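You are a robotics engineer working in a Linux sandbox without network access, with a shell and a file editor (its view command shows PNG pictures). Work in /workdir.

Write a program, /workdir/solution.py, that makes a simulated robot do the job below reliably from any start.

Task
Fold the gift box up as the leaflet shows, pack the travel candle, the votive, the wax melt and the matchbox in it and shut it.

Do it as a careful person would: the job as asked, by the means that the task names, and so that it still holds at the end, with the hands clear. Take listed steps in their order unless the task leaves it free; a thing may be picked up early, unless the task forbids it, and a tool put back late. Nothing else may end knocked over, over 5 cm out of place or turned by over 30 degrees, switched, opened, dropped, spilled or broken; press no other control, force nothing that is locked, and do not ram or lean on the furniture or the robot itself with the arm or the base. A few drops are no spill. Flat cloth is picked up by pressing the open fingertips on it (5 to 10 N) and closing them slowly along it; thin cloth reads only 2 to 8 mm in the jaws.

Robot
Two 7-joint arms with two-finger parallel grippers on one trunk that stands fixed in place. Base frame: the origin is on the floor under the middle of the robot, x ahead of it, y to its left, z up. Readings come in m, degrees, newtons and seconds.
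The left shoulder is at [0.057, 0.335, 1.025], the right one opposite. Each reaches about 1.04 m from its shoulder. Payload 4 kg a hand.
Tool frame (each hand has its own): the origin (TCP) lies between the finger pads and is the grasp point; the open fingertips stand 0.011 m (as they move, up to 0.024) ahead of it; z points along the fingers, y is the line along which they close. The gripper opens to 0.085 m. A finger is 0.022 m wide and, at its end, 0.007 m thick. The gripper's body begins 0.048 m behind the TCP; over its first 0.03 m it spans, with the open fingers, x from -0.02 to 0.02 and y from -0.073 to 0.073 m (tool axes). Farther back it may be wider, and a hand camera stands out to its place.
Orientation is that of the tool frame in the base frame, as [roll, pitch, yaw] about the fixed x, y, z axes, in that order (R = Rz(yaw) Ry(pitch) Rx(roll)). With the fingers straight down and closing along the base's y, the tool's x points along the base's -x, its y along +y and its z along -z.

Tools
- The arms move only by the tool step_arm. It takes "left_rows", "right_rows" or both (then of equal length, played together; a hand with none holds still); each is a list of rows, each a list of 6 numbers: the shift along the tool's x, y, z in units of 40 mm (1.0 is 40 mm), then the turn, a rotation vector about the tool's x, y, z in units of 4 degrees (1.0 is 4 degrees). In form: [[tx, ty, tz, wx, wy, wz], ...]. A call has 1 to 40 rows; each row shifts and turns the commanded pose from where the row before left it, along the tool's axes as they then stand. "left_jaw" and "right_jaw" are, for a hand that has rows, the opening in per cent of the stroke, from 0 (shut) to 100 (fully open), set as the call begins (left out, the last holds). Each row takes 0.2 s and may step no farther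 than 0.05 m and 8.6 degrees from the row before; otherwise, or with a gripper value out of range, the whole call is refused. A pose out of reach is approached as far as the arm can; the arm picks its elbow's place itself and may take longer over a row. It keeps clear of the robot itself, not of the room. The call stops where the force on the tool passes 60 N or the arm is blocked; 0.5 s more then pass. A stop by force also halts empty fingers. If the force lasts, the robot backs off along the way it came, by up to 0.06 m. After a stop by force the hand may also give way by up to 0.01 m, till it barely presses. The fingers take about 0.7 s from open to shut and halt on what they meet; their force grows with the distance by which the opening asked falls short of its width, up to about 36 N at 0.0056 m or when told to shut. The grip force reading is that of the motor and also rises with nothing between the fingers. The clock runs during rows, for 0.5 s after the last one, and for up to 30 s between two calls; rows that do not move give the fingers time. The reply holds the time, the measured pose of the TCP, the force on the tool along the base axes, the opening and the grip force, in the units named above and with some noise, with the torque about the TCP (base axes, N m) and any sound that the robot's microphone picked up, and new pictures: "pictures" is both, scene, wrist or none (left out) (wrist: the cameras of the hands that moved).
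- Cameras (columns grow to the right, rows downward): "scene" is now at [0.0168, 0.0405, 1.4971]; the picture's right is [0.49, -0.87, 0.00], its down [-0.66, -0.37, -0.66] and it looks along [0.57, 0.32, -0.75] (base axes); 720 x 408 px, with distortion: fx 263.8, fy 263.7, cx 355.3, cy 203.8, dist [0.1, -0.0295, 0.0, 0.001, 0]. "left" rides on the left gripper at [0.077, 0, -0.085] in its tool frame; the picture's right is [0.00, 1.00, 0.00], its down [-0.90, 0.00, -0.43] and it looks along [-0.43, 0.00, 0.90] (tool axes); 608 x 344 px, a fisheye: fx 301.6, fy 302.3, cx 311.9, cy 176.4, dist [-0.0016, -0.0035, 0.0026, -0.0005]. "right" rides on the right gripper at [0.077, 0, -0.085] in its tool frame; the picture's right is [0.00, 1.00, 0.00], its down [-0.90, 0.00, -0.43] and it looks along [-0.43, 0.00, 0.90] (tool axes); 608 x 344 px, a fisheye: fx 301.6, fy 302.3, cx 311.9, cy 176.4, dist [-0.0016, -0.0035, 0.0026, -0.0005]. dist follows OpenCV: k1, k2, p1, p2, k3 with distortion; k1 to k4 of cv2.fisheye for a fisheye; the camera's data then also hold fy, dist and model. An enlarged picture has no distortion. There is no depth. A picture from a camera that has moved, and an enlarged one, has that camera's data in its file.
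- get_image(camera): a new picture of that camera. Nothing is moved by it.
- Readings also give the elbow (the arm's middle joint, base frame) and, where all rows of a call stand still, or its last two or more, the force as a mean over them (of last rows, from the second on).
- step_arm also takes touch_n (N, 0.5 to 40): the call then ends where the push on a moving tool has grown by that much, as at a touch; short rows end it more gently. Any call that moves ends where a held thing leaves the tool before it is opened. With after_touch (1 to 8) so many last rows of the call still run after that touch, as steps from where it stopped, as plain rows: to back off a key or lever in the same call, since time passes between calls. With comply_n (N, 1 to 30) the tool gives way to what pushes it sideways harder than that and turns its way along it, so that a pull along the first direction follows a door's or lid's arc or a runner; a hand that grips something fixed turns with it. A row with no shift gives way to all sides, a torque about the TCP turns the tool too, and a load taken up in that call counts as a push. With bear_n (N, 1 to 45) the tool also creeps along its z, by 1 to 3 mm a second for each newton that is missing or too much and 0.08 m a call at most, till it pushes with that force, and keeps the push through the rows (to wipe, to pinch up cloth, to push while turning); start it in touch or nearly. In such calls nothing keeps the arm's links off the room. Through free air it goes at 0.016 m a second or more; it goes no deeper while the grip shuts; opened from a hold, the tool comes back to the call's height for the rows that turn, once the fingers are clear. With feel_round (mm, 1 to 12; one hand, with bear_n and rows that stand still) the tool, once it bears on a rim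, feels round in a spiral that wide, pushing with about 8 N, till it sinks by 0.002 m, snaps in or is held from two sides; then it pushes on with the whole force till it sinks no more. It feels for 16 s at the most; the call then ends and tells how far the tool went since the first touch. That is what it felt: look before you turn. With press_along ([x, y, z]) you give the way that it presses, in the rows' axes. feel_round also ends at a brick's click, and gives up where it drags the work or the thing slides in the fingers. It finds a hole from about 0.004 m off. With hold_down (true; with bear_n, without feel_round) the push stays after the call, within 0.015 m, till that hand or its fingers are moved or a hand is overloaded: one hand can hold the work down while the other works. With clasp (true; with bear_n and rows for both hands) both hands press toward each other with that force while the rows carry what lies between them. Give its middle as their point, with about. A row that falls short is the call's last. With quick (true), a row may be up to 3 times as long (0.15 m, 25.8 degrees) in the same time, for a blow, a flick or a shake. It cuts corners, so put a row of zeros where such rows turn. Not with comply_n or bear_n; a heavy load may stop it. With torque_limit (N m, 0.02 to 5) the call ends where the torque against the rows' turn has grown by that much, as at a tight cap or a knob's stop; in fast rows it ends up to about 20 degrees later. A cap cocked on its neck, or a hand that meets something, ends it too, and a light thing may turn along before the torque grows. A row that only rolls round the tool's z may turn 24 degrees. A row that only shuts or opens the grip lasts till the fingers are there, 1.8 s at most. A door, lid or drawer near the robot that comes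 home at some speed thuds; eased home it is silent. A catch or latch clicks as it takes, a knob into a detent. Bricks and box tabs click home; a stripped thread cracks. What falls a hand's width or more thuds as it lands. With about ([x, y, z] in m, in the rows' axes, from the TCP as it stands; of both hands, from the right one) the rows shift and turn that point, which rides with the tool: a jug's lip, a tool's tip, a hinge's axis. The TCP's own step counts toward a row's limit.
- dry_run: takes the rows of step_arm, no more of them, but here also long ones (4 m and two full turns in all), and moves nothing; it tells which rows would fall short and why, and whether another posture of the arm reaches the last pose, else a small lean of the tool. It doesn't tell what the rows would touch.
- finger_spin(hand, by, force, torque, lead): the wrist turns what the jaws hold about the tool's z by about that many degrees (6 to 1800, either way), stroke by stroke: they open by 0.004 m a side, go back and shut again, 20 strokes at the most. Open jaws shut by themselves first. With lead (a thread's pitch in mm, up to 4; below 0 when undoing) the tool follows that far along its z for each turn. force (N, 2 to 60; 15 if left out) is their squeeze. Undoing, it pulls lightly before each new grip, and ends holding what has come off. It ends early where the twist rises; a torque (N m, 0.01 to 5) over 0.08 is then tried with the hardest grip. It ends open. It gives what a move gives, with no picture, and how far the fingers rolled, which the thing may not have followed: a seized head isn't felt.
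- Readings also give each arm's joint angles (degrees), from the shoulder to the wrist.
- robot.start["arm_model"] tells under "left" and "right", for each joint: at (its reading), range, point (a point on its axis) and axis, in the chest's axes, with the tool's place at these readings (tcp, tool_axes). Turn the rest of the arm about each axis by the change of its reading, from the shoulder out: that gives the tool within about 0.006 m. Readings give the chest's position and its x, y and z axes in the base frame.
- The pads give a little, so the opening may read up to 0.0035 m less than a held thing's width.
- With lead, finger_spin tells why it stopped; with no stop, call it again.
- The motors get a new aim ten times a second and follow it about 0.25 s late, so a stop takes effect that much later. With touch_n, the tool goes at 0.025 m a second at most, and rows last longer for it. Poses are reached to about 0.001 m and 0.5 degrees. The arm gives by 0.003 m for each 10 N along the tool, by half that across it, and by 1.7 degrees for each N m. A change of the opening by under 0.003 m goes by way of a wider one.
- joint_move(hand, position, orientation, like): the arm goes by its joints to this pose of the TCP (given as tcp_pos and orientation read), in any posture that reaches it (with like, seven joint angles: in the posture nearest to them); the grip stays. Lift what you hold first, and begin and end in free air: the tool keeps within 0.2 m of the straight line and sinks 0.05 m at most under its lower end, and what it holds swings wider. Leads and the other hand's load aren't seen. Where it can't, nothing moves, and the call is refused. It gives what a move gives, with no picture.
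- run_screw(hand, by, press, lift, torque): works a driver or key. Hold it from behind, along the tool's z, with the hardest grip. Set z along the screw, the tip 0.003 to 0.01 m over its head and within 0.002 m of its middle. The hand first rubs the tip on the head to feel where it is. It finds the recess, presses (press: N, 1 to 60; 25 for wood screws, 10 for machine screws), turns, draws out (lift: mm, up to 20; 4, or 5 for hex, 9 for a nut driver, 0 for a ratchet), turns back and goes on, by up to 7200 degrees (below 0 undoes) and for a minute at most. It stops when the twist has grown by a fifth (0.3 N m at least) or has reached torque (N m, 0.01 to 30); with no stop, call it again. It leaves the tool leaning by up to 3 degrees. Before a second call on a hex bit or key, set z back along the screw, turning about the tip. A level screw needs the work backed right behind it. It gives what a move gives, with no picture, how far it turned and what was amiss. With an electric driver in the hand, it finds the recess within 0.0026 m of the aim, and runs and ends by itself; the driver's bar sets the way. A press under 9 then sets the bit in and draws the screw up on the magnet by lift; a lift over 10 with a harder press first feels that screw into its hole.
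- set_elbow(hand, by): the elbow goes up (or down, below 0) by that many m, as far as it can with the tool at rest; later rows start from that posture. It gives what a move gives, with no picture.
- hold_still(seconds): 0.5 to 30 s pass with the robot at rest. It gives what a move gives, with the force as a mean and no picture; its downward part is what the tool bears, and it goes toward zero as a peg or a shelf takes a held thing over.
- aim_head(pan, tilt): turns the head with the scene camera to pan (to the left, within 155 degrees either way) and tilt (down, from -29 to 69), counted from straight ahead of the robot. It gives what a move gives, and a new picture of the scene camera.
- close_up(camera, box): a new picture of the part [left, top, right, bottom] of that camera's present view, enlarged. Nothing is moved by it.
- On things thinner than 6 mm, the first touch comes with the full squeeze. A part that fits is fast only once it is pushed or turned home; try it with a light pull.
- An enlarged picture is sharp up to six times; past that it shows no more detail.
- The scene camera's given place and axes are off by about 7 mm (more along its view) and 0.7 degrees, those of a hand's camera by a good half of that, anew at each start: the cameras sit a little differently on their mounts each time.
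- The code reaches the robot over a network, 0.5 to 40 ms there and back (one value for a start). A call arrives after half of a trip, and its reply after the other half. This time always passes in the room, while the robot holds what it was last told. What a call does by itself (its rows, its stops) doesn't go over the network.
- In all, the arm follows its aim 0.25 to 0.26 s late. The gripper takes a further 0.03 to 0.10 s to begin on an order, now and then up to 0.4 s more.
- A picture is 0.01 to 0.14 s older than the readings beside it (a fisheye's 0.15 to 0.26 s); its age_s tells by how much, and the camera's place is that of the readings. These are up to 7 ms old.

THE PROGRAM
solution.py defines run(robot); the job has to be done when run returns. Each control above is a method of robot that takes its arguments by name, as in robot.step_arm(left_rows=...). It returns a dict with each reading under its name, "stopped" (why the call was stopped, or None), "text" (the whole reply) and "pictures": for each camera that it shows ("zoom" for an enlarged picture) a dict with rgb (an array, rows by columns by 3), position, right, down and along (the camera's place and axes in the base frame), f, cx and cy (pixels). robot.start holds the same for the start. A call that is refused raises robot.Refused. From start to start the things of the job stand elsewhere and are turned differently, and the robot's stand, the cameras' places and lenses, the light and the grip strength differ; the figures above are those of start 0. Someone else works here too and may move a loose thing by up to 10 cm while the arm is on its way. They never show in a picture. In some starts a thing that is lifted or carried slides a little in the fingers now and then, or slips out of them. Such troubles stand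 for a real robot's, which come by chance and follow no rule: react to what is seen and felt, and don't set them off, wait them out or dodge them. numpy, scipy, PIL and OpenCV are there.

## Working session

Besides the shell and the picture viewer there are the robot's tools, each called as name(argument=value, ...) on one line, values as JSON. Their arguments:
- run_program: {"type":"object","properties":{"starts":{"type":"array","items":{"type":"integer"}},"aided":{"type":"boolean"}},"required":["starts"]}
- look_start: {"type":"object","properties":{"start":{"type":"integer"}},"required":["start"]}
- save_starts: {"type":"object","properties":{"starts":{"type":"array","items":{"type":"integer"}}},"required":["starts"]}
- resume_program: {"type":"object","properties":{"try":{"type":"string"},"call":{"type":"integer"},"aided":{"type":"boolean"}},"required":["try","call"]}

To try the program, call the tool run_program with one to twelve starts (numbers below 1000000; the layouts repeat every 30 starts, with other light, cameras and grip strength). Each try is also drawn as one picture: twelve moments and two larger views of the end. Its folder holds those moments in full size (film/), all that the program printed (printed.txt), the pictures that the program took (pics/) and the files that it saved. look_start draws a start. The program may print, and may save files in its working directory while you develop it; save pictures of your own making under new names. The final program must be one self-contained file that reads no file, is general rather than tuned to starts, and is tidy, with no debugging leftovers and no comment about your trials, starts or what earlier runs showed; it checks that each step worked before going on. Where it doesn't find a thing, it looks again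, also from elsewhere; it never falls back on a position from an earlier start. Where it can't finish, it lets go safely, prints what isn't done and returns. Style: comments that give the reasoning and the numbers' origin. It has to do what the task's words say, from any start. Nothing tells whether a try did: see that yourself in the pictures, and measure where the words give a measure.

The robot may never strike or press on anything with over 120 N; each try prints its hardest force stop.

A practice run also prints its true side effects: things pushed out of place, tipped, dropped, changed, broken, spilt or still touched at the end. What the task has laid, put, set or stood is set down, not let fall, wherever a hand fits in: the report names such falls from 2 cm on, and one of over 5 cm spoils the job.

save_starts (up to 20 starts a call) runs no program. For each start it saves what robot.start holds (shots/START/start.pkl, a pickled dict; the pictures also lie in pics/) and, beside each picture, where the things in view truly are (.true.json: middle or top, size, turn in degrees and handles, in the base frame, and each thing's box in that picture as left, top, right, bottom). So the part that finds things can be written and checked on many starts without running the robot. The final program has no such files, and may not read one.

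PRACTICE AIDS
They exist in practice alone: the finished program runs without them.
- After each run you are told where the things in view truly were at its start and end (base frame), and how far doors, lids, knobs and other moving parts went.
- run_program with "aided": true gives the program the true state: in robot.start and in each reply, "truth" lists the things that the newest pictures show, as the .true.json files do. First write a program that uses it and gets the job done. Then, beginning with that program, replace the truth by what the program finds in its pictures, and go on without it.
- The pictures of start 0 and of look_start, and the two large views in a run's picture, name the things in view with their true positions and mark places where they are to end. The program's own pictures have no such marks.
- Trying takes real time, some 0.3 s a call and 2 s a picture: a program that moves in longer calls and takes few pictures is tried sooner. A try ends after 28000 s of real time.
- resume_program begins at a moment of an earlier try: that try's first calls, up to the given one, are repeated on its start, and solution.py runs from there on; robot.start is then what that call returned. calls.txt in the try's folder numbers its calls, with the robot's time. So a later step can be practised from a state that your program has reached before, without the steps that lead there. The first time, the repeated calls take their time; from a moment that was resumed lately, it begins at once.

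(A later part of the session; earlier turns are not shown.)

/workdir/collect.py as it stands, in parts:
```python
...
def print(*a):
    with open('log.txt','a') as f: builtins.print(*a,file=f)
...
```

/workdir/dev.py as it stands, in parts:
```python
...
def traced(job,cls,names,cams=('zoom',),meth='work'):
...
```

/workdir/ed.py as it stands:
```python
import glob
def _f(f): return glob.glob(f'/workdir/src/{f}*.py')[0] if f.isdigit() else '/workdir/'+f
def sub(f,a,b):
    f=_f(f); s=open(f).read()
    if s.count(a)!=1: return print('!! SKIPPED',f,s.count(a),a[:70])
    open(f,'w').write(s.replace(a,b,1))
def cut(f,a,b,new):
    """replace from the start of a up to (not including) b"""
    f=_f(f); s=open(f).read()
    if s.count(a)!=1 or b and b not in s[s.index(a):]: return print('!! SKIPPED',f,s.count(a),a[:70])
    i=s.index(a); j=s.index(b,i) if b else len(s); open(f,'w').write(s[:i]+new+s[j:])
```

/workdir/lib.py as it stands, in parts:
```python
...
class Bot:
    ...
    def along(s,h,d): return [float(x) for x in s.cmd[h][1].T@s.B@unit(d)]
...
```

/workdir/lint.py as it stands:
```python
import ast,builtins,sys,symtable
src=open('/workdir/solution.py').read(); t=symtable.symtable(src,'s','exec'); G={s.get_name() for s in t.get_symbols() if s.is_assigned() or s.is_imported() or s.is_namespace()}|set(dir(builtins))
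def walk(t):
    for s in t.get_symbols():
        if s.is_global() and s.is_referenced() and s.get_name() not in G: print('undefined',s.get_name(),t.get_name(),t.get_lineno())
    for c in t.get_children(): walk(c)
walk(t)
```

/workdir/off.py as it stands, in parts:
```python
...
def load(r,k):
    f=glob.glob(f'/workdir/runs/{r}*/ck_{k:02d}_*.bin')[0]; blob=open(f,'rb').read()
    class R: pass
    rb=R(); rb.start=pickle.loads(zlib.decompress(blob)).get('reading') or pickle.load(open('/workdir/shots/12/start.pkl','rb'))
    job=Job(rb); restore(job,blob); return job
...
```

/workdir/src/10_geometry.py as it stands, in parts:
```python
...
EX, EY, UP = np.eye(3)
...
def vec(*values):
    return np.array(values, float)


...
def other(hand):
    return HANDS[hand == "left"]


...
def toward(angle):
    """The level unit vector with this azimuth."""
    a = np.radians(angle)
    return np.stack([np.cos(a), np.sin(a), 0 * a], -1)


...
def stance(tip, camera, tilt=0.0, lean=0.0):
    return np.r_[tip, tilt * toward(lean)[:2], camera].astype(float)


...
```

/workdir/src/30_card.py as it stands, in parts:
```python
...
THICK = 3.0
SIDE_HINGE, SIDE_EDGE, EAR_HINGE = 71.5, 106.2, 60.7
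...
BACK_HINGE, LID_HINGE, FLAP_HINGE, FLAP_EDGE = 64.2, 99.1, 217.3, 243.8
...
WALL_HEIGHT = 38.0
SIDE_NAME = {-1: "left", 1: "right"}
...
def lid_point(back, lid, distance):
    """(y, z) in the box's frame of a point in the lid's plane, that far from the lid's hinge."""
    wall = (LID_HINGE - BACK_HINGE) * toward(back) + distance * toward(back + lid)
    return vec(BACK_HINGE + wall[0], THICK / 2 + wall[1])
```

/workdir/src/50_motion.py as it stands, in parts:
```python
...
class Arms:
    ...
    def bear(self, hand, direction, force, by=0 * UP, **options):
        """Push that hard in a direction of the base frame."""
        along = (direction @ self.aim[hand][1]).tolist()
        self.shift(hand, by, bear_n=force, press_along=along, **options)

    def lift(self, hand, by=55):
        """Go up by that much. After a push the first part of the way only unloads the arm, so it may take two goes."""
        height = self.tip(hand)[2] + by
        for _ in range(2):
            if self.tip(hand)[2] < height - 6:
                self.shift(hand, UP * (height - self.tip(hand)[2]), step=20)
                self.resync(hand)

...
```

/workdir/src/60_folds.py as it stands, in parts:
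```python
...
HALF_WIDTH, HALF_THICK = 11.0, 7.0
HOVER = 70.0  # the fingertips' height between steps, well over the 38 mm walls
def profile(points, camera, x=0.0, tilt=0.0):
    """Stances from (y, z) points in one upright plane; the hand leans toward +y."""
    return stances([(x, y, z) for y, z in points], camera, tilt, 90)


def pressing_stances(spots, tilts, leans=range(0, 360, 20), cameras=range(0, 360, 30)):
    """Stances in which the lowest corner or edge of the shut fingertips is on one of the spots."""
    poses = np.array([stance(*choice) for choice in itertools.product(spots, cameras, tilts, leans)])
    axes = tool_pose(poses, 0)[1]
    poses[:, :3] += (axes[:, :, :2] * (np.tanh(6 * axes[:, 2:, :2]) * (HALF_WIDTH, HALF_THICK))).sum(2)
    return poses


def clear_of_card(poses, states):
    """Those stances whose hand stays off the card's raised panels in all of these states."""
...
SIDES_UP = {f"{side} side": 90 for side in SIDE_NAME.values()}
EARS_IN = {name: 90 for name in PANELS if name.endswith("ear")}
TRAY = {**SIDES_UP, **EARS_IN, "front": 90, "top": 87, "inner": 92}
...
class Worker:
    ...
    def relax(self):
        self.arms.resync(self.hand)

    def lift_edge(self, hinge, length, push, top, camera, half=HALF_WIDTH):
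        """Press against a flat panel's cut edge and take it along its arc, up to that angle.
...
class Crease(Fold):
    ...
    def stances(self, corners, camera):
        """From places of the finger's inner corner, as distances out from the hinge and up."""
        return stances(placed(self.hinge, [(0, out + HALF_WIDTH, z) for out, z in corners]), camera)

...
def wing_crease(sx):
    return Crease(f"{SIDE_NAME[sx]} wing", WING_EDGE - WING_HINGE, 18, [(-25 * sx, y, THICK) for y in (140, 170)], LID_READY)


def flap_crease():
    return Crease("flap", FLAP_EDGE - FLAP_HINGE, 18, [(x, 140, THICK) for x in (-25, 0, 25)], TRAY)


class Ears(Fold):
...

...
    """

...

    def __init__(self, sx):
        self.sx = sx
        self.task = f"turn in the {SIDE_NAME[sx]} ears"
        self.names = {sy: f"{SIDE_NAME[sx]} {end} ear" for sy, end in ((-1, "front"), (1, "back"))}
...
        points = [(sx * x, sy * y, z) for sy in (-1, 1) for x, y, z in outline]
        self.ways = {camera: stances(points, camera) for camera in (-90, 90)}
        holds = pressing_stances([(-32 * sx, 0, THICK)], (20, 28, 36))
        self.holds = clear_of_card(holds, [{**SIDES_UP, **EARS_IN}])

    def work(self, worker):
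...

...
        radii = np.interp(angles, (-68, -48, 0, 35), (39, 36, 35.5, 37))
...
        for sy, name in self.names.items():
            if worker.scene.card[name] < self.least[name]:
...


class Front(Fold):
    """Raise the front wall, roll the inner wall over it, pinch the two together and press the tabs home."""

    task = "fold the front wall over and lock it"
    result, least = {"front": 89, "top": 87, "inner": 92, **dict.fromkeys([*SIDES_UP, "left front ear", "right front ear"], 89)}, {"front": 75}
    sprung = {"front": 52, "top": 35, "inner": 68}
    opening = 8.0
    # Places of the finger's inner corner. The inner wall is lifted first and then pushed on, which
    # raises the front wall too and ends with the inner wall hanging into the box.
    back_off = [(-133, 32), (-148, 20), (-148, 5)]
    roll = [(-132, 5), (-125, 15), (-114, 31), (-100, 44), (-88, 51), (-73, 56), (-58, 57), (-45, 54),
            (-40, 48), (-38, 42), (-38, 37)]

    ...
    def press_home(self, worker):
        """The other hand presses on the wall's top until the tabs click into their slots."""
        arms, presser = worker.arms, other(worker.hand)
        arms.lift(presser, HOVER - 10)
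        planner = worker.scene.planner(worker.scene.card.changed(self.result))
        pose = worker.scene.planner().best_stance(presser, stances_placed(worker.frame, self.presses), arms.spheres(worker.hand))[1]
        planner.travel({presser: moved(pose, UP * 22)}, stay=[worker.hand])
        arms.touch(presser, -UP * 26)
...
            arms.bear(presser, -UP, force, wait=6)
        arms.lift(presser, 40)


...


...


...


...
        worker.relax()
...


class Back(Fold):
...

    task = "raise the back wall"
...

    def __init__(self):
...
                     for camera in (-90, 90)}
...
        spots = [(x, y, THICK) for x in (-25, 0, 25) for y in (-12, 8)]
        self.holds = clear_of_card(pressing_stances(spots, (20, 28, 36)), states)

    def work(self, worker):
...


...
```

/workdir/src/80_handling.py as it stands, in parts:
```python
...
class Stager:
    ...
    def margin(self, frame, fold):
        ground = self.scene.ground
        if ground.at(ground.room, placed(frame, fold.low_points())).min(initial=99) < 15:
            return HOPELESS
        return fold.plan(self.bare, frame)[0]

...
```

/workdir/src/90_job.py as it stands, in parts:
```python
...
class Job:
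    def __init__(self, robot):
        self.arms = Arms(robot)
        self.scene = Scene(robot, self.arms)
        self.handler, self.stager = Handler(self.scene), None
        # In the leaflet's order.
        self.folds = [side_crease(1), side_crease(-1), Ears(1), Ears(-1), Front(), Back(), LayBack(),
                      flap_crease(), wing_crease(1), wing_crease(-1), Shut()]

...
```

```bash
cd /workdir; ./L 60
```

```text
/workdir/runs/052_start60
[153 289s] hold 1.0s worker right cam (-90, 0 margin 16 holder [-22.1 31.7 3.5] [0.4 27.8 179.4] [-3 2 21.5]
[166 315s] press_home:1218 L[-24.7 40.7 46.5]F[-1 -0 -0] R[28.3 -59.7 12.5]F[-0 -1 4] w0,10 base=0 front=91 top=55 inner=121 LS=86 RS=86 LFE=90 RFE=90 box [1 -3.3] -0.2
[169 316s] press_home:1218 L[-24.3 39.7 63.3]F[-0 0 0] R[28.5 -60.5 12.2]F[1 -0 2] w0,10 base=0 front=91 top=57 inner=120 LS=86 RS=86 LFE=90 RFE=90 box [0.6 -2] -0.2
[173 330s] travel:925 L[-49.2 -56.1 63.5]F[0 0 0] R[28.6 -61.2 11.9]F[-1 0 3] w0,9 base=0 front=91 top=60 inner=119 LS=86 RS=86 LFE=90 RFE=90 box [0.3 -0.6] -0.2
[176 334s] press_home:1222 L[-48.6 -57.4 43.7]F[-1 -0 0] R[28.6 -61.2 11.9]F[-0 -1 2] w0,9 base=0 front=91 top=60 inner=119 LS=87 RS=87 LFE=90 RFE=90 box [0.3 -0.6] -0.2
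[179 336s] press_home:1224 L[-48.9 -56.9 43.1]F[-1 3 13] R[28 -61 11.8]F[1 -1 -0] w0,9 base=-1 front=90 top=62 inner=117 LS=87 RS=87 LFE=90 RFE=90 box [-0.2 -1.5] 0.8
[182 338s] press_home:1224 L[-49.1 -58.2 42.3]F[-2 6 23] R[27.8 -61.5 11.4]F[1 -3 -0] w0,10 base=-3 front=90 top=70 inner=110 LS=87 RS=87 LFE=90 RFE=90 box [-0.2 -1.5] 0.8
[183 340s] heard: click, click
[185 340s] press_home:1224 L[-49.3 -57.2 40.2]F[-3 9 37] R[27.5 -61.7 11.3]F[2 -3 -0] w0,11 base=-3 front=90 top=89 inner=92 LS=89 RS=89 LFE=90 RFE=90 box [-0.7 -2.3] 1.8
[188 341s] press_home:1225 L[-48.4 -56.5 53.6]F[-0 1 -0] R[28.5 -60.5 12]F[-0 -1 -0] w0,10 base=0 front=89 top=89 inner=92 LS=89 RS=89 LFE=89 RFE=89 box [0.3 -0.6] -0.2
[191 342s] press_home:1225 L[-48.7 -56.5 81.6]F[-1 1 0] R[28.5 -61.1 12]F[-1 1 1] w0,10 base=0 front=89 top=89 inner=92 LS=89 RS=89 LFE=89 RFE=89 box [0.3 -0.6] -0.2
[196 345s] look3 0.97 at [547 19 30] err [-1.6 1.7] -0.6 front=95/89 top=87 inner=92 LS=91 LFE=81/89 LBE=80 RS=89 RFE=82/89 RBE=80
[196 345s] STEP 7
[207 359s] hold 0.6s worker left cam 180 margin 14 holder [-20.2 -9.1 3.5] [6.6 -18.7 29.3] [-2.5 -1.8 21.6]
[223 382s] look3 0.87 at [545 18 29] err [-1 1.9] -0.3 front=90 top=87 inner=92 lid=12 flap=6/1 LS=92/89 LFE=81/89 LBE=80 RS=92/89 RFE=82/89 RBE=80/77
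[233 396s] hold 0.7s worker left cam 0 margin 13 holder [-19.7 -10 3.4] [6.4 -19 28.8] [-2.2 -2.2 21.4]
[243 408s] look3 0.85 at [542 16 29] err [-0.3 0.9] 0.2 front=89 top=87 inner=92 lid=14 flap=3 LS=89 LFE=81/89 LBE=80 RS=90 RFE=82/89 RBE=80/77
[253 418s] hold 0.7s worker left cam 0 margin 13 holder [-21.1 -10.2 3.6] [6.5 -18.8 29] [-2.5 -2.3 21.3]
[263 430s] look3 0.84 at [540 15 29] err [-0.6 1.6] 0.5 front=89 top=87 inner=92 lid=15 LS=89 LFE=81/89 LBE=81 RS=90 RFE=82/89 RBE=80/77
[273 440s] hold 0.7s worker left cam 0 margin 13 holder [1.5 -10 3.4] [6.2 -18.9 28.1] [-2.7 -2.2 21.3]
[284 453s] look3 0.87 at [536 13 28] err [1.1 0.9] 0.3 front=89 top=87 inner=92 lid=26/29 flap=3/-1 LS=91/88 LFE=81/89 LBE=81 RS=91 RFE=82/89 RBE=80/77
[284 453s] FAILED Failed('the card did not stay folded' fold_next:1915 < EXPERIMENT:2057 < run:2023
```

```bash
cd /workdir && cat > /tmp/e.py <<'E'
exec(open('/workdir/ed.py').read())
cut('60','class Ears(Fold):','class Front(Fold):','''class Ears(Fold):
    """Sweep the two ears of a standing side wall round, and pinch them flat against its inside.

    Only the full bend leaves an ear square. One that overhangs the back wall's crease jams that wall.
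    """

    opening = 56.0

    def __init__(self, sx):
        self.sx = sx
        self.task = f"turn in the {SIDE_NAME[sx]} ears"
        self.names = {sy: f"{SIDE_NAME[sx]} {end} ear" for sy, end in ((-1, "front"), (1, "back"))}
        self.result, self.least = dict.fromkeys(self.names.values(), 88), dict.fromkeys(self.names.values(), 72)
        outline = [(115, 0, HOVER), (115, 58, 8), (74, 97, 7), (52, 84, 9), (68, 0, 9)]
        points = [(sx * x, sy * y, z) for sy in (-1, 1) for x, y, z in outline]
        self.ways = {camera: stances(points, camera) for camera in (-90, 90)}
        holds = pressing_stances([(-32 * sx, 0, THICK)], (20, 28, 36))
        self.holds = clear_of_card(holds, [{**SIDES_UP, **EARS_IN}])

    def work(self, worker):
        def go(points, opening=None, **options):
            worker.go(stances(np.multiply(points, (self.sx, sy, 1)), worker.camera), opening, **options)

        # An arc of 36 mm round the ear's hinge, high enough to clear the flat card.
        angles = vec(-68, -48, -30, -14, 0, 11, 22, 35, 50)
        radii = np.interp(angles, (-68, -48, 0, 35), (39, 36, 35.5, 37))
        arc = vec(74, EAR_HINGE, 7) + radii[:, None] * toward(90 + angles)
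        for sy, name in self.names.items():
            if worker.scene.card[name] < self.least[name]:
                go([(115, 56, 52), (115, 58, 8)], 0, step=25)
                go(arc, step=14)
                # The open fingers pass to either side of the wall, and the inner one takes the ear along.
                go([(68, 82, 9)], self.opening, step=8, wait=1)
                go([(68, 38, 9)], step=10)
                go([(69.5, 38, 9)], 4, wait=4)
                go([(68, 38, 9)], self.opening, wait=1)
                go([(68, 82, 9), (68, 82, 52)], step=14)
        go([(90, 40, HOVER)], 0)


''')
cut('60','class Back(Fold):',None,'''LID_TILT = 40.0  # a hand that leans back this far gets its fingertip under the lid, and its body stays clear


def behind_lid(back, lid, distance):
    """(y, z) of leaning fingertips that touch the lid's outer face that far from its hinge."""
    angle = back + lid
    reach = THICK / 2 + HALF_WIDTH * abs(np.sin(np.radians(angle - 180 + LID_TILT)))
    return lid_point(back, lid, distance) + reach * toward(angle - 90)[:2]


def leaning_way(points, camera):
    return profile(points, camera, tilt=LID_TILT)


def get_under_lid(worker, length):
    """Bring the leaning fingertips behind the end of a lid of that length, first lifting one that lies too low."""
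    card, camera, end = worker.scene.card, worker.camera, LID_HINGE + length
    if lid_point(card["back"], card["lid"], length)[1] < 24:
        worker.lift_edge(vec(0, 85, 0, 0), end - 85, 6, 45, camera)
        worker.go(profile([(end - 25, 100), (end + 5, 65), (end + 25, 45)], camera), step=15)
        worker.relax()
    worker.go(leaning_way([(end + 22, 45), (end + 22, 10)], camera), step=20)


class Back(Fold):
    """Push the lid up from behind, and then the back wall itself against the ears."""

    task = "raise the back wall"
    result, least = {"back": 47, "lid": 24}, {"back": 30}
    sprung = {"back": 5, "lid": 15}
    # The fingertip stays near the lid's end until the lid is steeper than the hand.
    rise = [(222, 10)] + [behind_lid(*place) for place in ((12, 10, 116), (28, 18, 116), (42, 26, 110), (52, 34, 90), (62, 38, 55))]
    wall = [behind_lid(75, 32, 20), (BACK_HINGE + 10, 24)]

    def __init__(self):
        self.ways = {camera: np.vstack([profile([(262, HOVER), (262, 0), (210, 110)], camera),
                                        leaning_way([(266, 10), *self.rise[1::2], self.wall[-1], (230, 150)], camera)])
                     for camera in (-90, 90)}
        states = [{**TRAY, "back": back, "lid": lid} for back, lid in ((10, 50), (45, 45), (60, 60), (90, 35))]
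        spots = [(x, y, THICK) for x in (-25, 0, 25) for y in (-12, 8)]
        self.holds = clear_of_card(pressing_stances(spots, (20, 28, 36)), states)

    def work(self, worker):
        get_under_lid(worker, FLAP_EDGE - LID_HINGE)
        worker.go(leaning_way(self.rise + self.wall, worker.camera), step=12, wait=2)
        worker.go(leaning_way(self.wall[:1] + self.rise[:1:-1] + [(230, 150)], worker.camera), step=16)


class LayBack(Fold):
    """Lay the lid back on the table, where its flap and wings can be creased.

    The back wall does not stay up by itself until the lid is shut.
    """

    task = "lay the lid back"
    result, least = {"back": 7, "lid": 4}, {"back": 0, "lid": 0}
    arc = [(70, 205), (70, 150)] + [(BACK_HINGE, 4) + (radius * toward(angle))[:2] - (HALF_WIDTH, 0) for angle, radius in
                                    ((80, 130), (60, 130), (45, 132), (30, 134), (15, 136), (0, 136))]

    def __init__(self):
        self.ways = {camera: profile(self.arc[::2] + [(190, 3), (120, 3)], camera) for camera in (-90, 0, 180)}
        spots = [(x, y, THICK) for x in (-25, 0, 25) for y in (-12, 8)]
        self.holds = clear_of_card(pressing_stances(spots, (20, 28, 36)), [{**TRAY, **Back.result}])

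    def done(self, card):
        return card["back"] + card["lid"] < 30

    def work(self, worker):
        worker.go(profile(self.arc + [(180, 22), (120, 30)], worker.camera), step=15)
        worker.go(profile([(120, 2)], worker.camera), step=6, wait=2)
        worker.go(profile([(130, HOVER + 10)], worker.camera), step=20)


class Shut(Fold):
    """Push the lid over from behind, while the other hand stands on the front wall as a shoehorn for the flap."""

    task = "shut the lid"
    result, least = {"back": 89, "lid": 90}, {"back": 75, "lid": 78}
    sprung = {"back": 48, "lid": 48}
    force = 20.0
    rise = [(200, 10)] + [behind_lid(*place) for place in ((15, 8, 90), (30, 15, 90), (45, 25, 80), (58, 32, 58), (72, 38, 50))]
    over = [behind_lid(*place) for place in ((84, 45, 52), (88, 55, 55), (88, 65, 58), (88, 74, 60), (88, 82, 62))]

    def __init__(self):
        self.ways = {camera: np.vstack([profile([(240, HOVER), (240, 0), (190, 95)], camera),
                                        leaning_way([(240, 10), *self.rise[1::2], *self.over[::2]], camera)])
                     for camera in (-90, 90)}
        self.holds = np.array([stance((x, -64, WALL_HEIGHT), -90, tilt, lean)
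                               for x in (-25, 0, 25) for tilt, lean in ((18, -90), (22, -120), (22, -60))])

    def work(self, worker):
        arms, camera = worker.arms, worker.camera
        get_under_lid(worker, FLAP_HINGE - LID_HINGE)
        worker.go(leaning_way(self.rise, camera), step=12)
        for place in self.over:
            worker.go(leaning_way([place], camera), step=6)
        arms.lift(other(worker.hand), 45)
        worker.go(leaning_way([behind_lid(90, 90, 66)], camera), step=3)
        arms.bear(worker.hand, -UP, 20, wait=6)
        arms.lift(worker.hand, 60)
''')
sub('90','Front(), Back(),\n                      flap_crease()','Front(), Back(), LayBack(),\n                      flap_crease()')
sub('60','for force in (15, 25, 40):','for force in (18, 32, 44):')
sub('60','''"inner": 92, **dict.fromkeys(SIDES_UP, 88)}''','''"inner": 92, **dict.fromkeys([*SIDES_UP, "left front ear", "right front ear"], 89)}''')
E
python3 /tmp/e.py
cat > x3.py <<'E'
_init=Job.__init__
def __init__(job,robot):
    _init(job,robot)
    for c in (Back,LayBack): traced(job,c,['base','back','lid','flap','left back ear','right back ear'])
    traced(job,Shut,['base','back','lid','flap','left wing','right wing','left back ear','right back ear','left side'])
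Job.__init__=__init__
E
./B until=12 exp=x3.py; python3 lint.py
cat > /tmp/a.py <<'E'
exec(open('/workdir/off.py').read())
for r,k in (('049_start60',6),('049_start61',6),('049_start62',5)):
  job=load(r,k); sc=job.scene; st=job.stager
  fs=[Ears(1),Ears(-1),Front(),Back(),LayBack(),flap_crease(),wing_crease(1),wing_crease(-1),Shut()]
  print(r,[len(f.holds) for f in fs])
  for F in ((550,25,739.6,30),(500,100,739.7,210),(475,50,739.7,195),(500,-50,739.7,-15)): print(F,[round(st.margin(vec(*F),f)) for f in fs])
print(np.array(Back.rise+Back.wall),np.array(Shut.rise+Shut.over))
E
python3 /tmp/a.py
```

```text
049_start60 [530, 530, 1682, 19, 2559, 1910, 1229, 1229, 9]
(550, 25, 739.6, 30) [16, -100, 16, -43, 16, 10, 16, 13, -19]
(500, 100, 739.7, 210) [-100, 16, 15, 16, 16, 16, -100, 16, 16]
(475, 50, 739.7, 195) [-100, 16, 16, -100, -100, -100, -100, 16, -100]
(500, -50, 739.7, -15) [-100, -100, -100, -42, 16, 16, 16, 16, -18]
049_start61 [530, 530, 1682, 19, 2559, 1910, 1229, 1229, 9]
(550, 25, 739.6, 30) [0, 16, 16, -28, 16, 10, 16, 13, -30]
(500, 100, 739.7, 210) [16, 16, 15, 16, 16, 16, 11, 5, 16]
(475, 50, 739.7, 195) [16, 16, 16, 7, 16, 16, 16, 16, 16]
(500, -50, 739.7, -15) [16, 16, 16, 16, 16, 16, 9, 16, 16]
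049_start62 [530, 530, 1682, 19, 2559, 1910, 1229, 1229, 9]
(550, 25, 739.6, 30) [16, 16, 16, -51, 16, 10, 16, 13, -43]
(500, 100, 739.7, 210) [16, 16, 15, 16, 16, 16, 16, 16, 16]
(475, 50, 739.7, 195) [-100, 16, 16, -100, 16, -100, -100, 16, -100]
(500, -50, 739.7, -15) [16, -100, -100, -51, 16, 16, 16, 16, -50]
[[222.   10. ]
 [210.1  41.8]
 [184.6  92.7]
 [142.4 122.4]
 [102.3 118.1]
 [ 79.5  88. ]
 [ 74.5  56.5]
 [ 74.2  24. ]] [[200.   10. ]
 [185.2  35.3]
 [166.9  73.8]
 [127.4  97.3]
 [ 92.6  89.1]
 [ 64.5  84.1]
 [ 37.9  78.9]
 [ 22.7  71.1]
 [ 15.5  66.3]
 [ 10.1  60.3]
 [  5.6  54. ]]
```

```bash
cd /workdir; ls; wc -l src/*.py dev.py x3.py; cat B
```

```text
B
L
M
collect.py
colours.py
dev.py
e1.py
e2.py
e3.py
e4.py
ed.py
full.py
kin.py
lib.py
lint.py
mont.py
off.py
pics
runs
shots
solution.py
src
start0
t1.py
t10.py
t2.py
t3.py
t4.py
t5.py
t6.py
t7.py
t8.py
t9.py
top.py
vis.py
x1.py
x2.py
x3.py
   147 src/10_geometry.py
    96 src/20_arms.py
   106 src/30_card.py
   317 src/40_vision.py
   291 src/50_motion.py
   375 src/60_folds.py
   163 src/70_sight.py
   374 src/80_handling.py
   114 src/90_job.py
   114 dev.py
     6 x3.py
  2103 total
#!/usr/bin/env python3
"""B [until=N] [from=RUN:STEP] [exp=file] -> builds solution.py for development"""
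import sys,glob,base64
o=dict(a.split('=') for a in sys.argv[1:])
s=''.join(open(f).read().rstrip('\n')+'\n\n\n' for f in sorted(glob.glob('/workdir/src/*.py'))).rstrip('\n')+'\n'
if 'final' not in o:
    s+=open('/workdir/dev.py').read()
    if 'until' in o: s+=f"UNTIL={o['until']}\n"
    if 'exp' in o: s+=open('/workdir/'+o['exp']).read()
    if 'from' in o:
        r,k=o['from'].split(':'); f=glob.glob(f'/workdir/runs/{r}*/ck_{int(k):02d}_*.bin')[0]; n=int(o.get("call",f.split("_")[-1][:-4]))
        s+=f"RESUME=({int(k)},{n},{base64.b64encode(open(f,'rb').read())!r})\n"; print(f.split('/')[-2],'call',n)
open('/workdir/solution.py','w').write(s); compile(s,'s','exec')
```

```bash
cd /workdir; cat src/00* src/10_* src/20_* src/30_* 2>/dev/null
```

```text
"""Fold the gift box as its leaflet shows, pack the four things in it and shut it.

Lengths are in mm, angles in degrees and forces in N; the robot's metres are converted where they
come in. One hand holds the card down while the other, with shut fingers, folds it. A model of the
card is fitted to the pictures before and after every fold, and a model of the arms picks the hand
and the postures that reach the work without touching anything else.
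"""
import itertools
import re

import cv2
import numpy as np
from scipy import ndimage
from scipy.sparse.csgraph import dijkstra
from scipy.spatial import cKDTree
from scipy.spatial.distance import cdist
from scipy.spatial.transform import Rotation

HANDS = ("left", "right")
EX, EY, UP = np.eye(3)


class Failed(Exception):
    """A step that could not be done."""


class Blocked(Failed):
    """A move that the robot stopped, or could not finish."""


# ---------------------------------------------------------------------------------------------
# Geometry
# ---------------------------------------------------------------------------------------------

def vec(*values):
    return np.array(values, float)


def wrap(angle):
    return (angle + 180) % 360 - 180


def other(hand):
    return HANDS[hand == "left"]


def azimuth(v):
    return np.degrees(np.arctan2(v[..., 1], v[..., 0]))


def toward(angle):
    """The level unit vector with this azimuth."""
    a = np.radians(angle)
    return np.stack([np.cos(a), np.sin(a), 0 * a], -1)


def turn(rotation_vector):
    return Rotation.from_rotvec(np.radians(rotation_vector)).as_matrix()


def turn_about(axis, angle):
    return turn(np.multiply.outer(angle, axis))


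def placed(frame, points):
    """Points given in a level frame (x, y, z, yaw), in the base frame."""
    return np.asarray(points, float) @ turn_about(UP, frame[3]).T + frame[:3]


def local(frame, points):
    return (np.asarray(points, float) - frame[:3]) @ turn_about(UP, frame[3])


def along_outline(corners, spacing):
    """Points evenly spread along a closed polygon."""
    points = []
    for a, b in zip(corners, np.roll(corners, -1, 0)):
        n = max(1, round(np.linalg.norm(b - a) / spacing))
        points.append(a + np.outer((np.arange(n) + 0.5) / n, b - a))
    return np.vstack(points)


# A stance is a hand's pose as six numbers: the fingertips' place; the lean of the hand from the
# upright, as a level vector in degrees; and the azimuth of its camera side. A straight line
# between two stances never takes the wrist the long way round.

def stance(tip, camera, tilt=0.0, lean=0.0):
    return np.r_[tip, tilt * toward(lean)[:2], camera].astype(float)


def stances(tips, camera, tilt=0.0, lean=0.0):
    return np.array([stance(tip, camera, tilt, lean) for tip in tips])


def moved(pose, shift):
    return pose + np.r_[shift, 0, 0, 0]


def stances_placed(frame, poses):
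    out = np.array(poses, float)
    out[..., :3] = placed(frame, out[..., :3])
    out[..., 3:5] = out[..., 3:5] @ turn_about(UP, frame[3])[:2, :2].T
    out[..., 5] += frame[3]
    return out


def leaning(lean):
    return turn(np.stack([-lean[..., 1], lean[..., 0], 0 * lean[..., 0]], -1))


def tip_length(opening):
    """From the TCP to the fingertips: 11 mm when open, 24 when shut, on a 57.5 mm link's arc."""
    return np.sqrt(57.5 ** 2 - (opening / 2 - 5.7) ** 2) - 33


def tool_pose(pose, opening):
    """The TCP and the tool's axes of stances."""
    axes = leaning(pose[..., 3:5]) @ turn_about(UP, pose[..., 5]) * [1, -1, -1]
    return pose[..., :3] - axes[..., 2] * tip_length(opening), axes


def stance_of(tcp, axes, opening):
    z = axes[:, 2]
    lean = np.degrees(np.arccos(np.clip(-z[2], -1, 1))) * toward(azimuth(-z))[:2]
    return np.r_[tcp + z * tip_length(opening), lean, azimuth(leaning(lean).T @ axes[:, 0])]


def step_counts(way, step, turn_step):
    """How many steps of at most this size each leg of a way takes."""
    legs = np.diff(way, axis=0)
    steps = np.maximum(np.linalg.norm(legs[:, :3], axis=1) / step,
                       np.linalg.norm(legs[:, 3:], axis=1) / turn_step)
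    return np.maximum(1, np.ceil(steps - 1e-6)).astype(int)


def subdivided(way, counts):
    """The stances after each step, without the first."""
    return np.vstack([np.linspace(a, b, n + 1)[1:] for a, b, n in zip(way, way[1:], counts)])


def sampled(way, step=25, turn_step=10):
    way = np.array(way, float)
    if len(way) == 1:
        return way
    return np.vstack([way[:1], subdivided(way, step_counts(way, step, turn_step))])


# ---------------------------------------------------------------------------------------------
# The arms: reach and bulk
# ---------------------------------------------------------------------------------------------

# Link lengths from robot.start["arm_model"]. The right arm is the left one's mirror image.
SHOULDER = vec(60, 335, 1025)
UPPER_ARM, FOREARM, WRIST_TO_TCP = 421.0, 314.5, 309.5
MIRROR = {"left": vec(1, 1, 1), "right": vec(1, -1, 1)}
# The joints' ranges, less 10 to 20 degrees at the stops, at the straight elbow and at the
# straight wrist: near those the controller swings the elbow out.
JOINT_LOW = vec(-120, 8, -165, 20, -165, 16, -163)
JOINT_HIGH = vec(120, 115, 165, 138, 165, 112, 163)

# The hand as spheres (x, y, z, radius) in the tool frame, measured in the scene camera's close-ups.
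HAND_BODY = np.array([
    (0, 0, -75, 37), (0, 0, -110, 42), (0, 0, -150, 48), (0, 0, -195, 48), (0, 0, -240, 50),
    (-30, 0, -100, 28), (79, 0, -94, 26), (50, 0, -105, 24), (48, 25, -150, 34),
    (48, -25, -150, 34)], float)
FINGER_SPHERES = 4  # the first spheres of an arm, which are meant to touch the work


def hand_spheres(opening):
    half, tip = opening / 2, tip_length(opening)
    links = [(half + 3, tip - 12, 11), (half + 3, tip - 30, 13), (0.6 * half + 18, -34, 18),
             (0.3 * half + 39, -58, 22), (40, -80, 22)]
    fingers = [(0, side * y, z, radius) for y, z, radius in links for side in (1, -1)]
    return np.vstack([fingers, HAND_BODY])


def joint_angles(hand, tcp, axes):
    """The joints and the elbow's place for tool poses, with the elbow up as the controller has it."""
    mirror = MIRROR[hand]
    axes = axes * np.outer(mirror, mirror)
    wrist = tcp * mirror - axes[:, :, 2] * WRIST_TO_TCP
    span = np.linalg.norm(wrist - SHOULDER, axis=1, keepdims=True)
    out = (wrist - SHOULDER) / span
    up = UP - out * out[:, 2:]
    foot = np.minimum((UPPER_ARM ** 2 - FOREARM ** 2 + span ** 2) / (2 * span), UPPER_ARM)
    rise = np.sqrt(np.maximum(UPPER_ARM ** 2 - foot ** 2, 0))
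    elbow = SHOULDER + out * foot + up / np.linalg.norm(up, axis=1, keepdims=True) * rise
    angles, link_axes = [], np.eye(3)[None]
    for link in (elbow - SHOULDER, wrist - elbow, axes[:, :, 2]):
        d = (link[:, None] @ link_axes)[:, 0]
        roll = azimuth(d)
        bend = np.degrees(np.arctan2(np.hypot(d[:, 0], d[:, 1]), d[:, 2]))
        link_axes = link_axes @ turn_about(UP, roll) @ turn_about(EY, bend)
        angles += [roll, bend]
    angles.append(wrap(azimuth((axes[:, None, :, 0] @ link_axes)[:, 0]) - 180))
    return np.stack(angles, 1), elbow * mirror


def arm_spheres(hand, tcp, axes, opening, elbow):
    """Spheres round the hand, forearm and upper arm, for each of the tool poses."""
    hand_model = hand_spheres(opening)
    wrist = tcp - axes[:, :, 2] * WRIST_TO_TCP
    shoulder = SHOULDER * MIRROR[hand]
    links = [wrist + t * (elbow - wrist) for t in np.linspace(0, 1, 6)]
    links += [elbow + t * (shoulder - elbow) for t in (0.2, 0.4, 0.6)]
    centres = np.concatenate([tcp[:, None] + hand_model[:, :3] @ axes.transpose(0, 2, 1),
                              np.stack(links, 1)], 1)
    # The links are 92 mm thick; the rest allows for the elbow's own choice of place.
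    radii = np.r_[hand_model[:, 3], 58, 58, 60, 63, 66, 70, 64, 58, 56]
    return np.concatenate([centres, np.broadcast_to(radii[:, None], (len(tcp), len(radii), 1))], 2)


def postures(hand, poses, opening=0.0):
    """For stances: the degrees to spare in the tightest joint, the spheres and the joints."""
    tcp, axes = tool_pose(np.atleast_2d(poses), opening)
    joints, elbow = joint_angles(hand, tcp, axes)
    spare = np.minimum(joints - JOINT_LOW, JOINT_HIGH - joints).min(1)
    return spare, arm_spheres(hand, tcp, axes, opening, elbow), joints


def unwound(hand, pose, last_joint=None):
    """The same stance, with the camera's azimuth counted as the wrist's last joint turns."""
    tcp, axes = tool_pose(pose[None], 0)
    if last_joint is None:
        last_joint = joint_angles(hand, tcp, axes)[0][0, 6]
    wrist = tcp[0] - axes[0, :, 2] * WRIST_TO_TCP
    near = azimuth(wrist - SHOULDER * MIRROR[hand]) - last_joint * MIRROR[hand][1]
    return np.r_[pose[:5], near + wrap(pose[5] - near)]


def sphere_gap(spheres, others):
    """For each set of spheres, the least gap to the other spheres."""
    others = others.reshape(-1, 4)
    gaps = (cdist(spheres[..., :3].reshape(-1, 3), others[:, :3]) - others[:, 3]).min(1)
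    return (gaps.reshape(spheres.shape[:-1]) - spheres[..., 3]).min(-1)


def point_gap(spheres, tree):
    """For each set of spheres, the least gap to a cloud of points; wide gaps count as 60 mm."""
    distance = tree.query(spheres[..., :3], distance_upper_bound=130)[0]
    return np.minimum(distance - spheres[..., 3], 60).min(-1)


# ---------------------------------------------------------------------------------------------
# The card
# ---------------------------------------------------------------------------------------------

# The flat blank in its own frame: the origin under the middle of the base, y toward the lid,
# z up. Measured in hand-camera pictures laid flat onto the table's plane.
THICK = 3.0
SIDE_HINGE, SIDE_EDGE, EAR_HINGE = 71.5, 106.2, 60.7
FRONT_HINGE, TOP_HINGE, INNER_HINGE, INNER_EDGE = -64.0, -99.2, -105.9, -138.2
BACK_HINGE, LID_HINGE, FLAP_HINGE, FLAP_EDGE = 64.2, 99.1, 217.3, 243.8
WING_HINGE, WING_EDGE = 67.0, 93.5
WALL_HEIGHT = 38.0
SIDE_NAME = {-1: "left", 1: "right"}


def symmetric(*right_half):
    return list(right_half) + [(-x, y) for x, y in right_half[::-1]]


def card_panels():
    """Each panel's parent, a point on its hinge, the way it extends from there, and its outline."""
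    panels = {
        "base": (None, (0, 0), (0, 1), symmetric((SIDE_HINGE, FRONT_HINGE), (SIDE_HINGE, BACK_HINGE))),
        "front": ("base", (0, FRONT_HINGE), (0, -1), symmetric((SIDE_HINGE, FRONT_HINGE), (SIDE_HINGE, TOP_HINGE))),
        "top": ("front", (0, TOP_HINGE), (0, -1), symmetric((68, TOP_HINGE), (68, INNER_HINGE))),
        "inner": ("top", (0, INNER_HINGE), (0, -1),
                  symmetric((68, INNER_HINGE), (65.2, INNER_EDGE), (57.5, INNER_EDGE), (53.5, -141.2),
                            (25, -141.2), (20.5, INNER_EDGE))),
        "back": ("base", (0, BACK_HINGE), (0, 1), symmetric((SIDE_HINGE, BACK_HINGE), (SIDE_HINGE, LID_HINGE))),
        "lid": ("back", (0, LID_HINGE), (0, 1), symmetric((WING_HINGE, LID_HINGE), (WING_HINGE, FLAP_HINGE))),
        "flap": ("lid", (0, FLAP_HINGE), (0, 1), symmetric((62, FLAP_HINGE), (50.5, FLAP_EDGE))),
    }
    wall = [(SIDE_HINGE, -EAR_HINGE), (SIDE_EDGE, -EAR_HINGE), (SIDE_EDGE, EAR_HINGE), (SIDE_HINGE, EAR_HINGE)]
    ear = [(74.5, EAR_HINGE), (104.1, EAR_HINGE), (104.1, 84), (94.3, 103.8), (74.5, 103.8)]
    wing = [(WING_HINGE, 105), (76, 109.3), (86, 120.5), (WING_EDGE, 135), (WING_EDGE, 200.3), (WING_HINGE, 210.7)]
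    for sx, name in SIDE_NAME.items():
        panels[f"{name} side"] = ("base", (sx * SIDE_HINGE, 0), (sx, 0), np.multiply(wall, (sx, 1)))
        panels[f"{name} wing"] = ("lid", (sx * WING_HINGE, 0), (sx, 0), np.multiply(wing, (sx, 1)))
        for sy, end in ((-1, "front"), (1, "back")):
            panels[f"{name} {end} ear"] = (f"{name} side", (0, sy * EAR_HINGE), (0, sy), np.multiply(ear, (sx, sy)))
    return {name: (parent, vec(*hinge, THICK / 2), np.cross(vec(*out, 0), UP),
                   np.c_[outline, np.zeros(len(outline))])
            for name, (parent, hinge, out, outline) in panels.items()}


PANELS = card_panels()


def panel_cover(outline, spacing=9):
    """Points that cover a panel, for clearances."""
    low, high = outline.min(0), outline.max(0)
    contour = outline[:, :2].astype(np.float32)
    grid = [(x, y, 0) for x in np.arange(low[0], high[0], spacing) for y in np.arange(low[1], high[1], spacing)
            if cv2.pointPolygonTest(contour, (x, y), False) > 0]
    return np.vstack([along_outline(outline, spacing), outline] + grid) + UP * THICK / 2


PANEL_COVER = {name: panel_cover(panel[3]) for name, panel in PANELS.items()}


class Card:
    """The box as it lies: x, y, the table's height z, yaw, and each hinge's angle by its panel's name.

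    The angle of "base" is the body's tilt, which is below 0 when its front is off the table.
    """

    def __init__(self, values):
        self.values = {**dict.fromkeys(PANELS, 0.0), **values}

    def __getitem__(self, name):
        return self.values[name]

    def changed(self, values):
        return Card({**self.values, **values})

    def frame(self):
        return vec(self["x"], self["y"], self["z"], self["yaw"])

    def maps(self):
        """For each panel, the rotation and shift that take its flat points to the base frame."""
        turns = turn(np.array([panel[2] * self[name] for name, panel in PANELS.items()]))
        maps = {None: (turn_about(UP, self["yaw"]), self.frame()[:3])}
        for (name, (parent, hinge, _, _)), fold in zip(PANELS.items(), turns):
            axes, shift = maps[parent]
            maps[name] = (axes @ fold, shift + axes @ (hinge - fold @ hinge))
        del maps[None]
        lowest = min((PANELS[name][3] @ maps[name][0][2] + maps[name][1][2]).min() for name in ("base", "lid"))
        return {name: (axes, shift + UP * (self["z"] - lowest)) for name, (axes, shift) in maps.items()}

    def lid_frame(self):
        """The level frame in which the lid has its flat coordinates, were it pressed to the table."""
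        axes, shift = self.maps()["lid"]
        hinge = axes @ (EY * LID_HINGE) + shift - toward(self["yaw"] + 90) * LID_HINGE
        return vec(hinge[0], hinge[1], self["z"], self["yaw"])

    def points(self, names=PANELS):
        maps = self.maps()
        return np.vstack([PANEL_COVER[name] @ maps[name][0].T + maps[name][1] for name in names])


def lid_point(back, lid, distance):
    """(y, z) in the box's frame of a point in the lid's plane, that far from the lid's hinge."""
    wall = (LID_HINGE - BACK_HINGE) * toward(back) + distance * toward(back + lid)
    return vec(BACK_HINGE + wall[0], THICK / 2 + wall[1])
```

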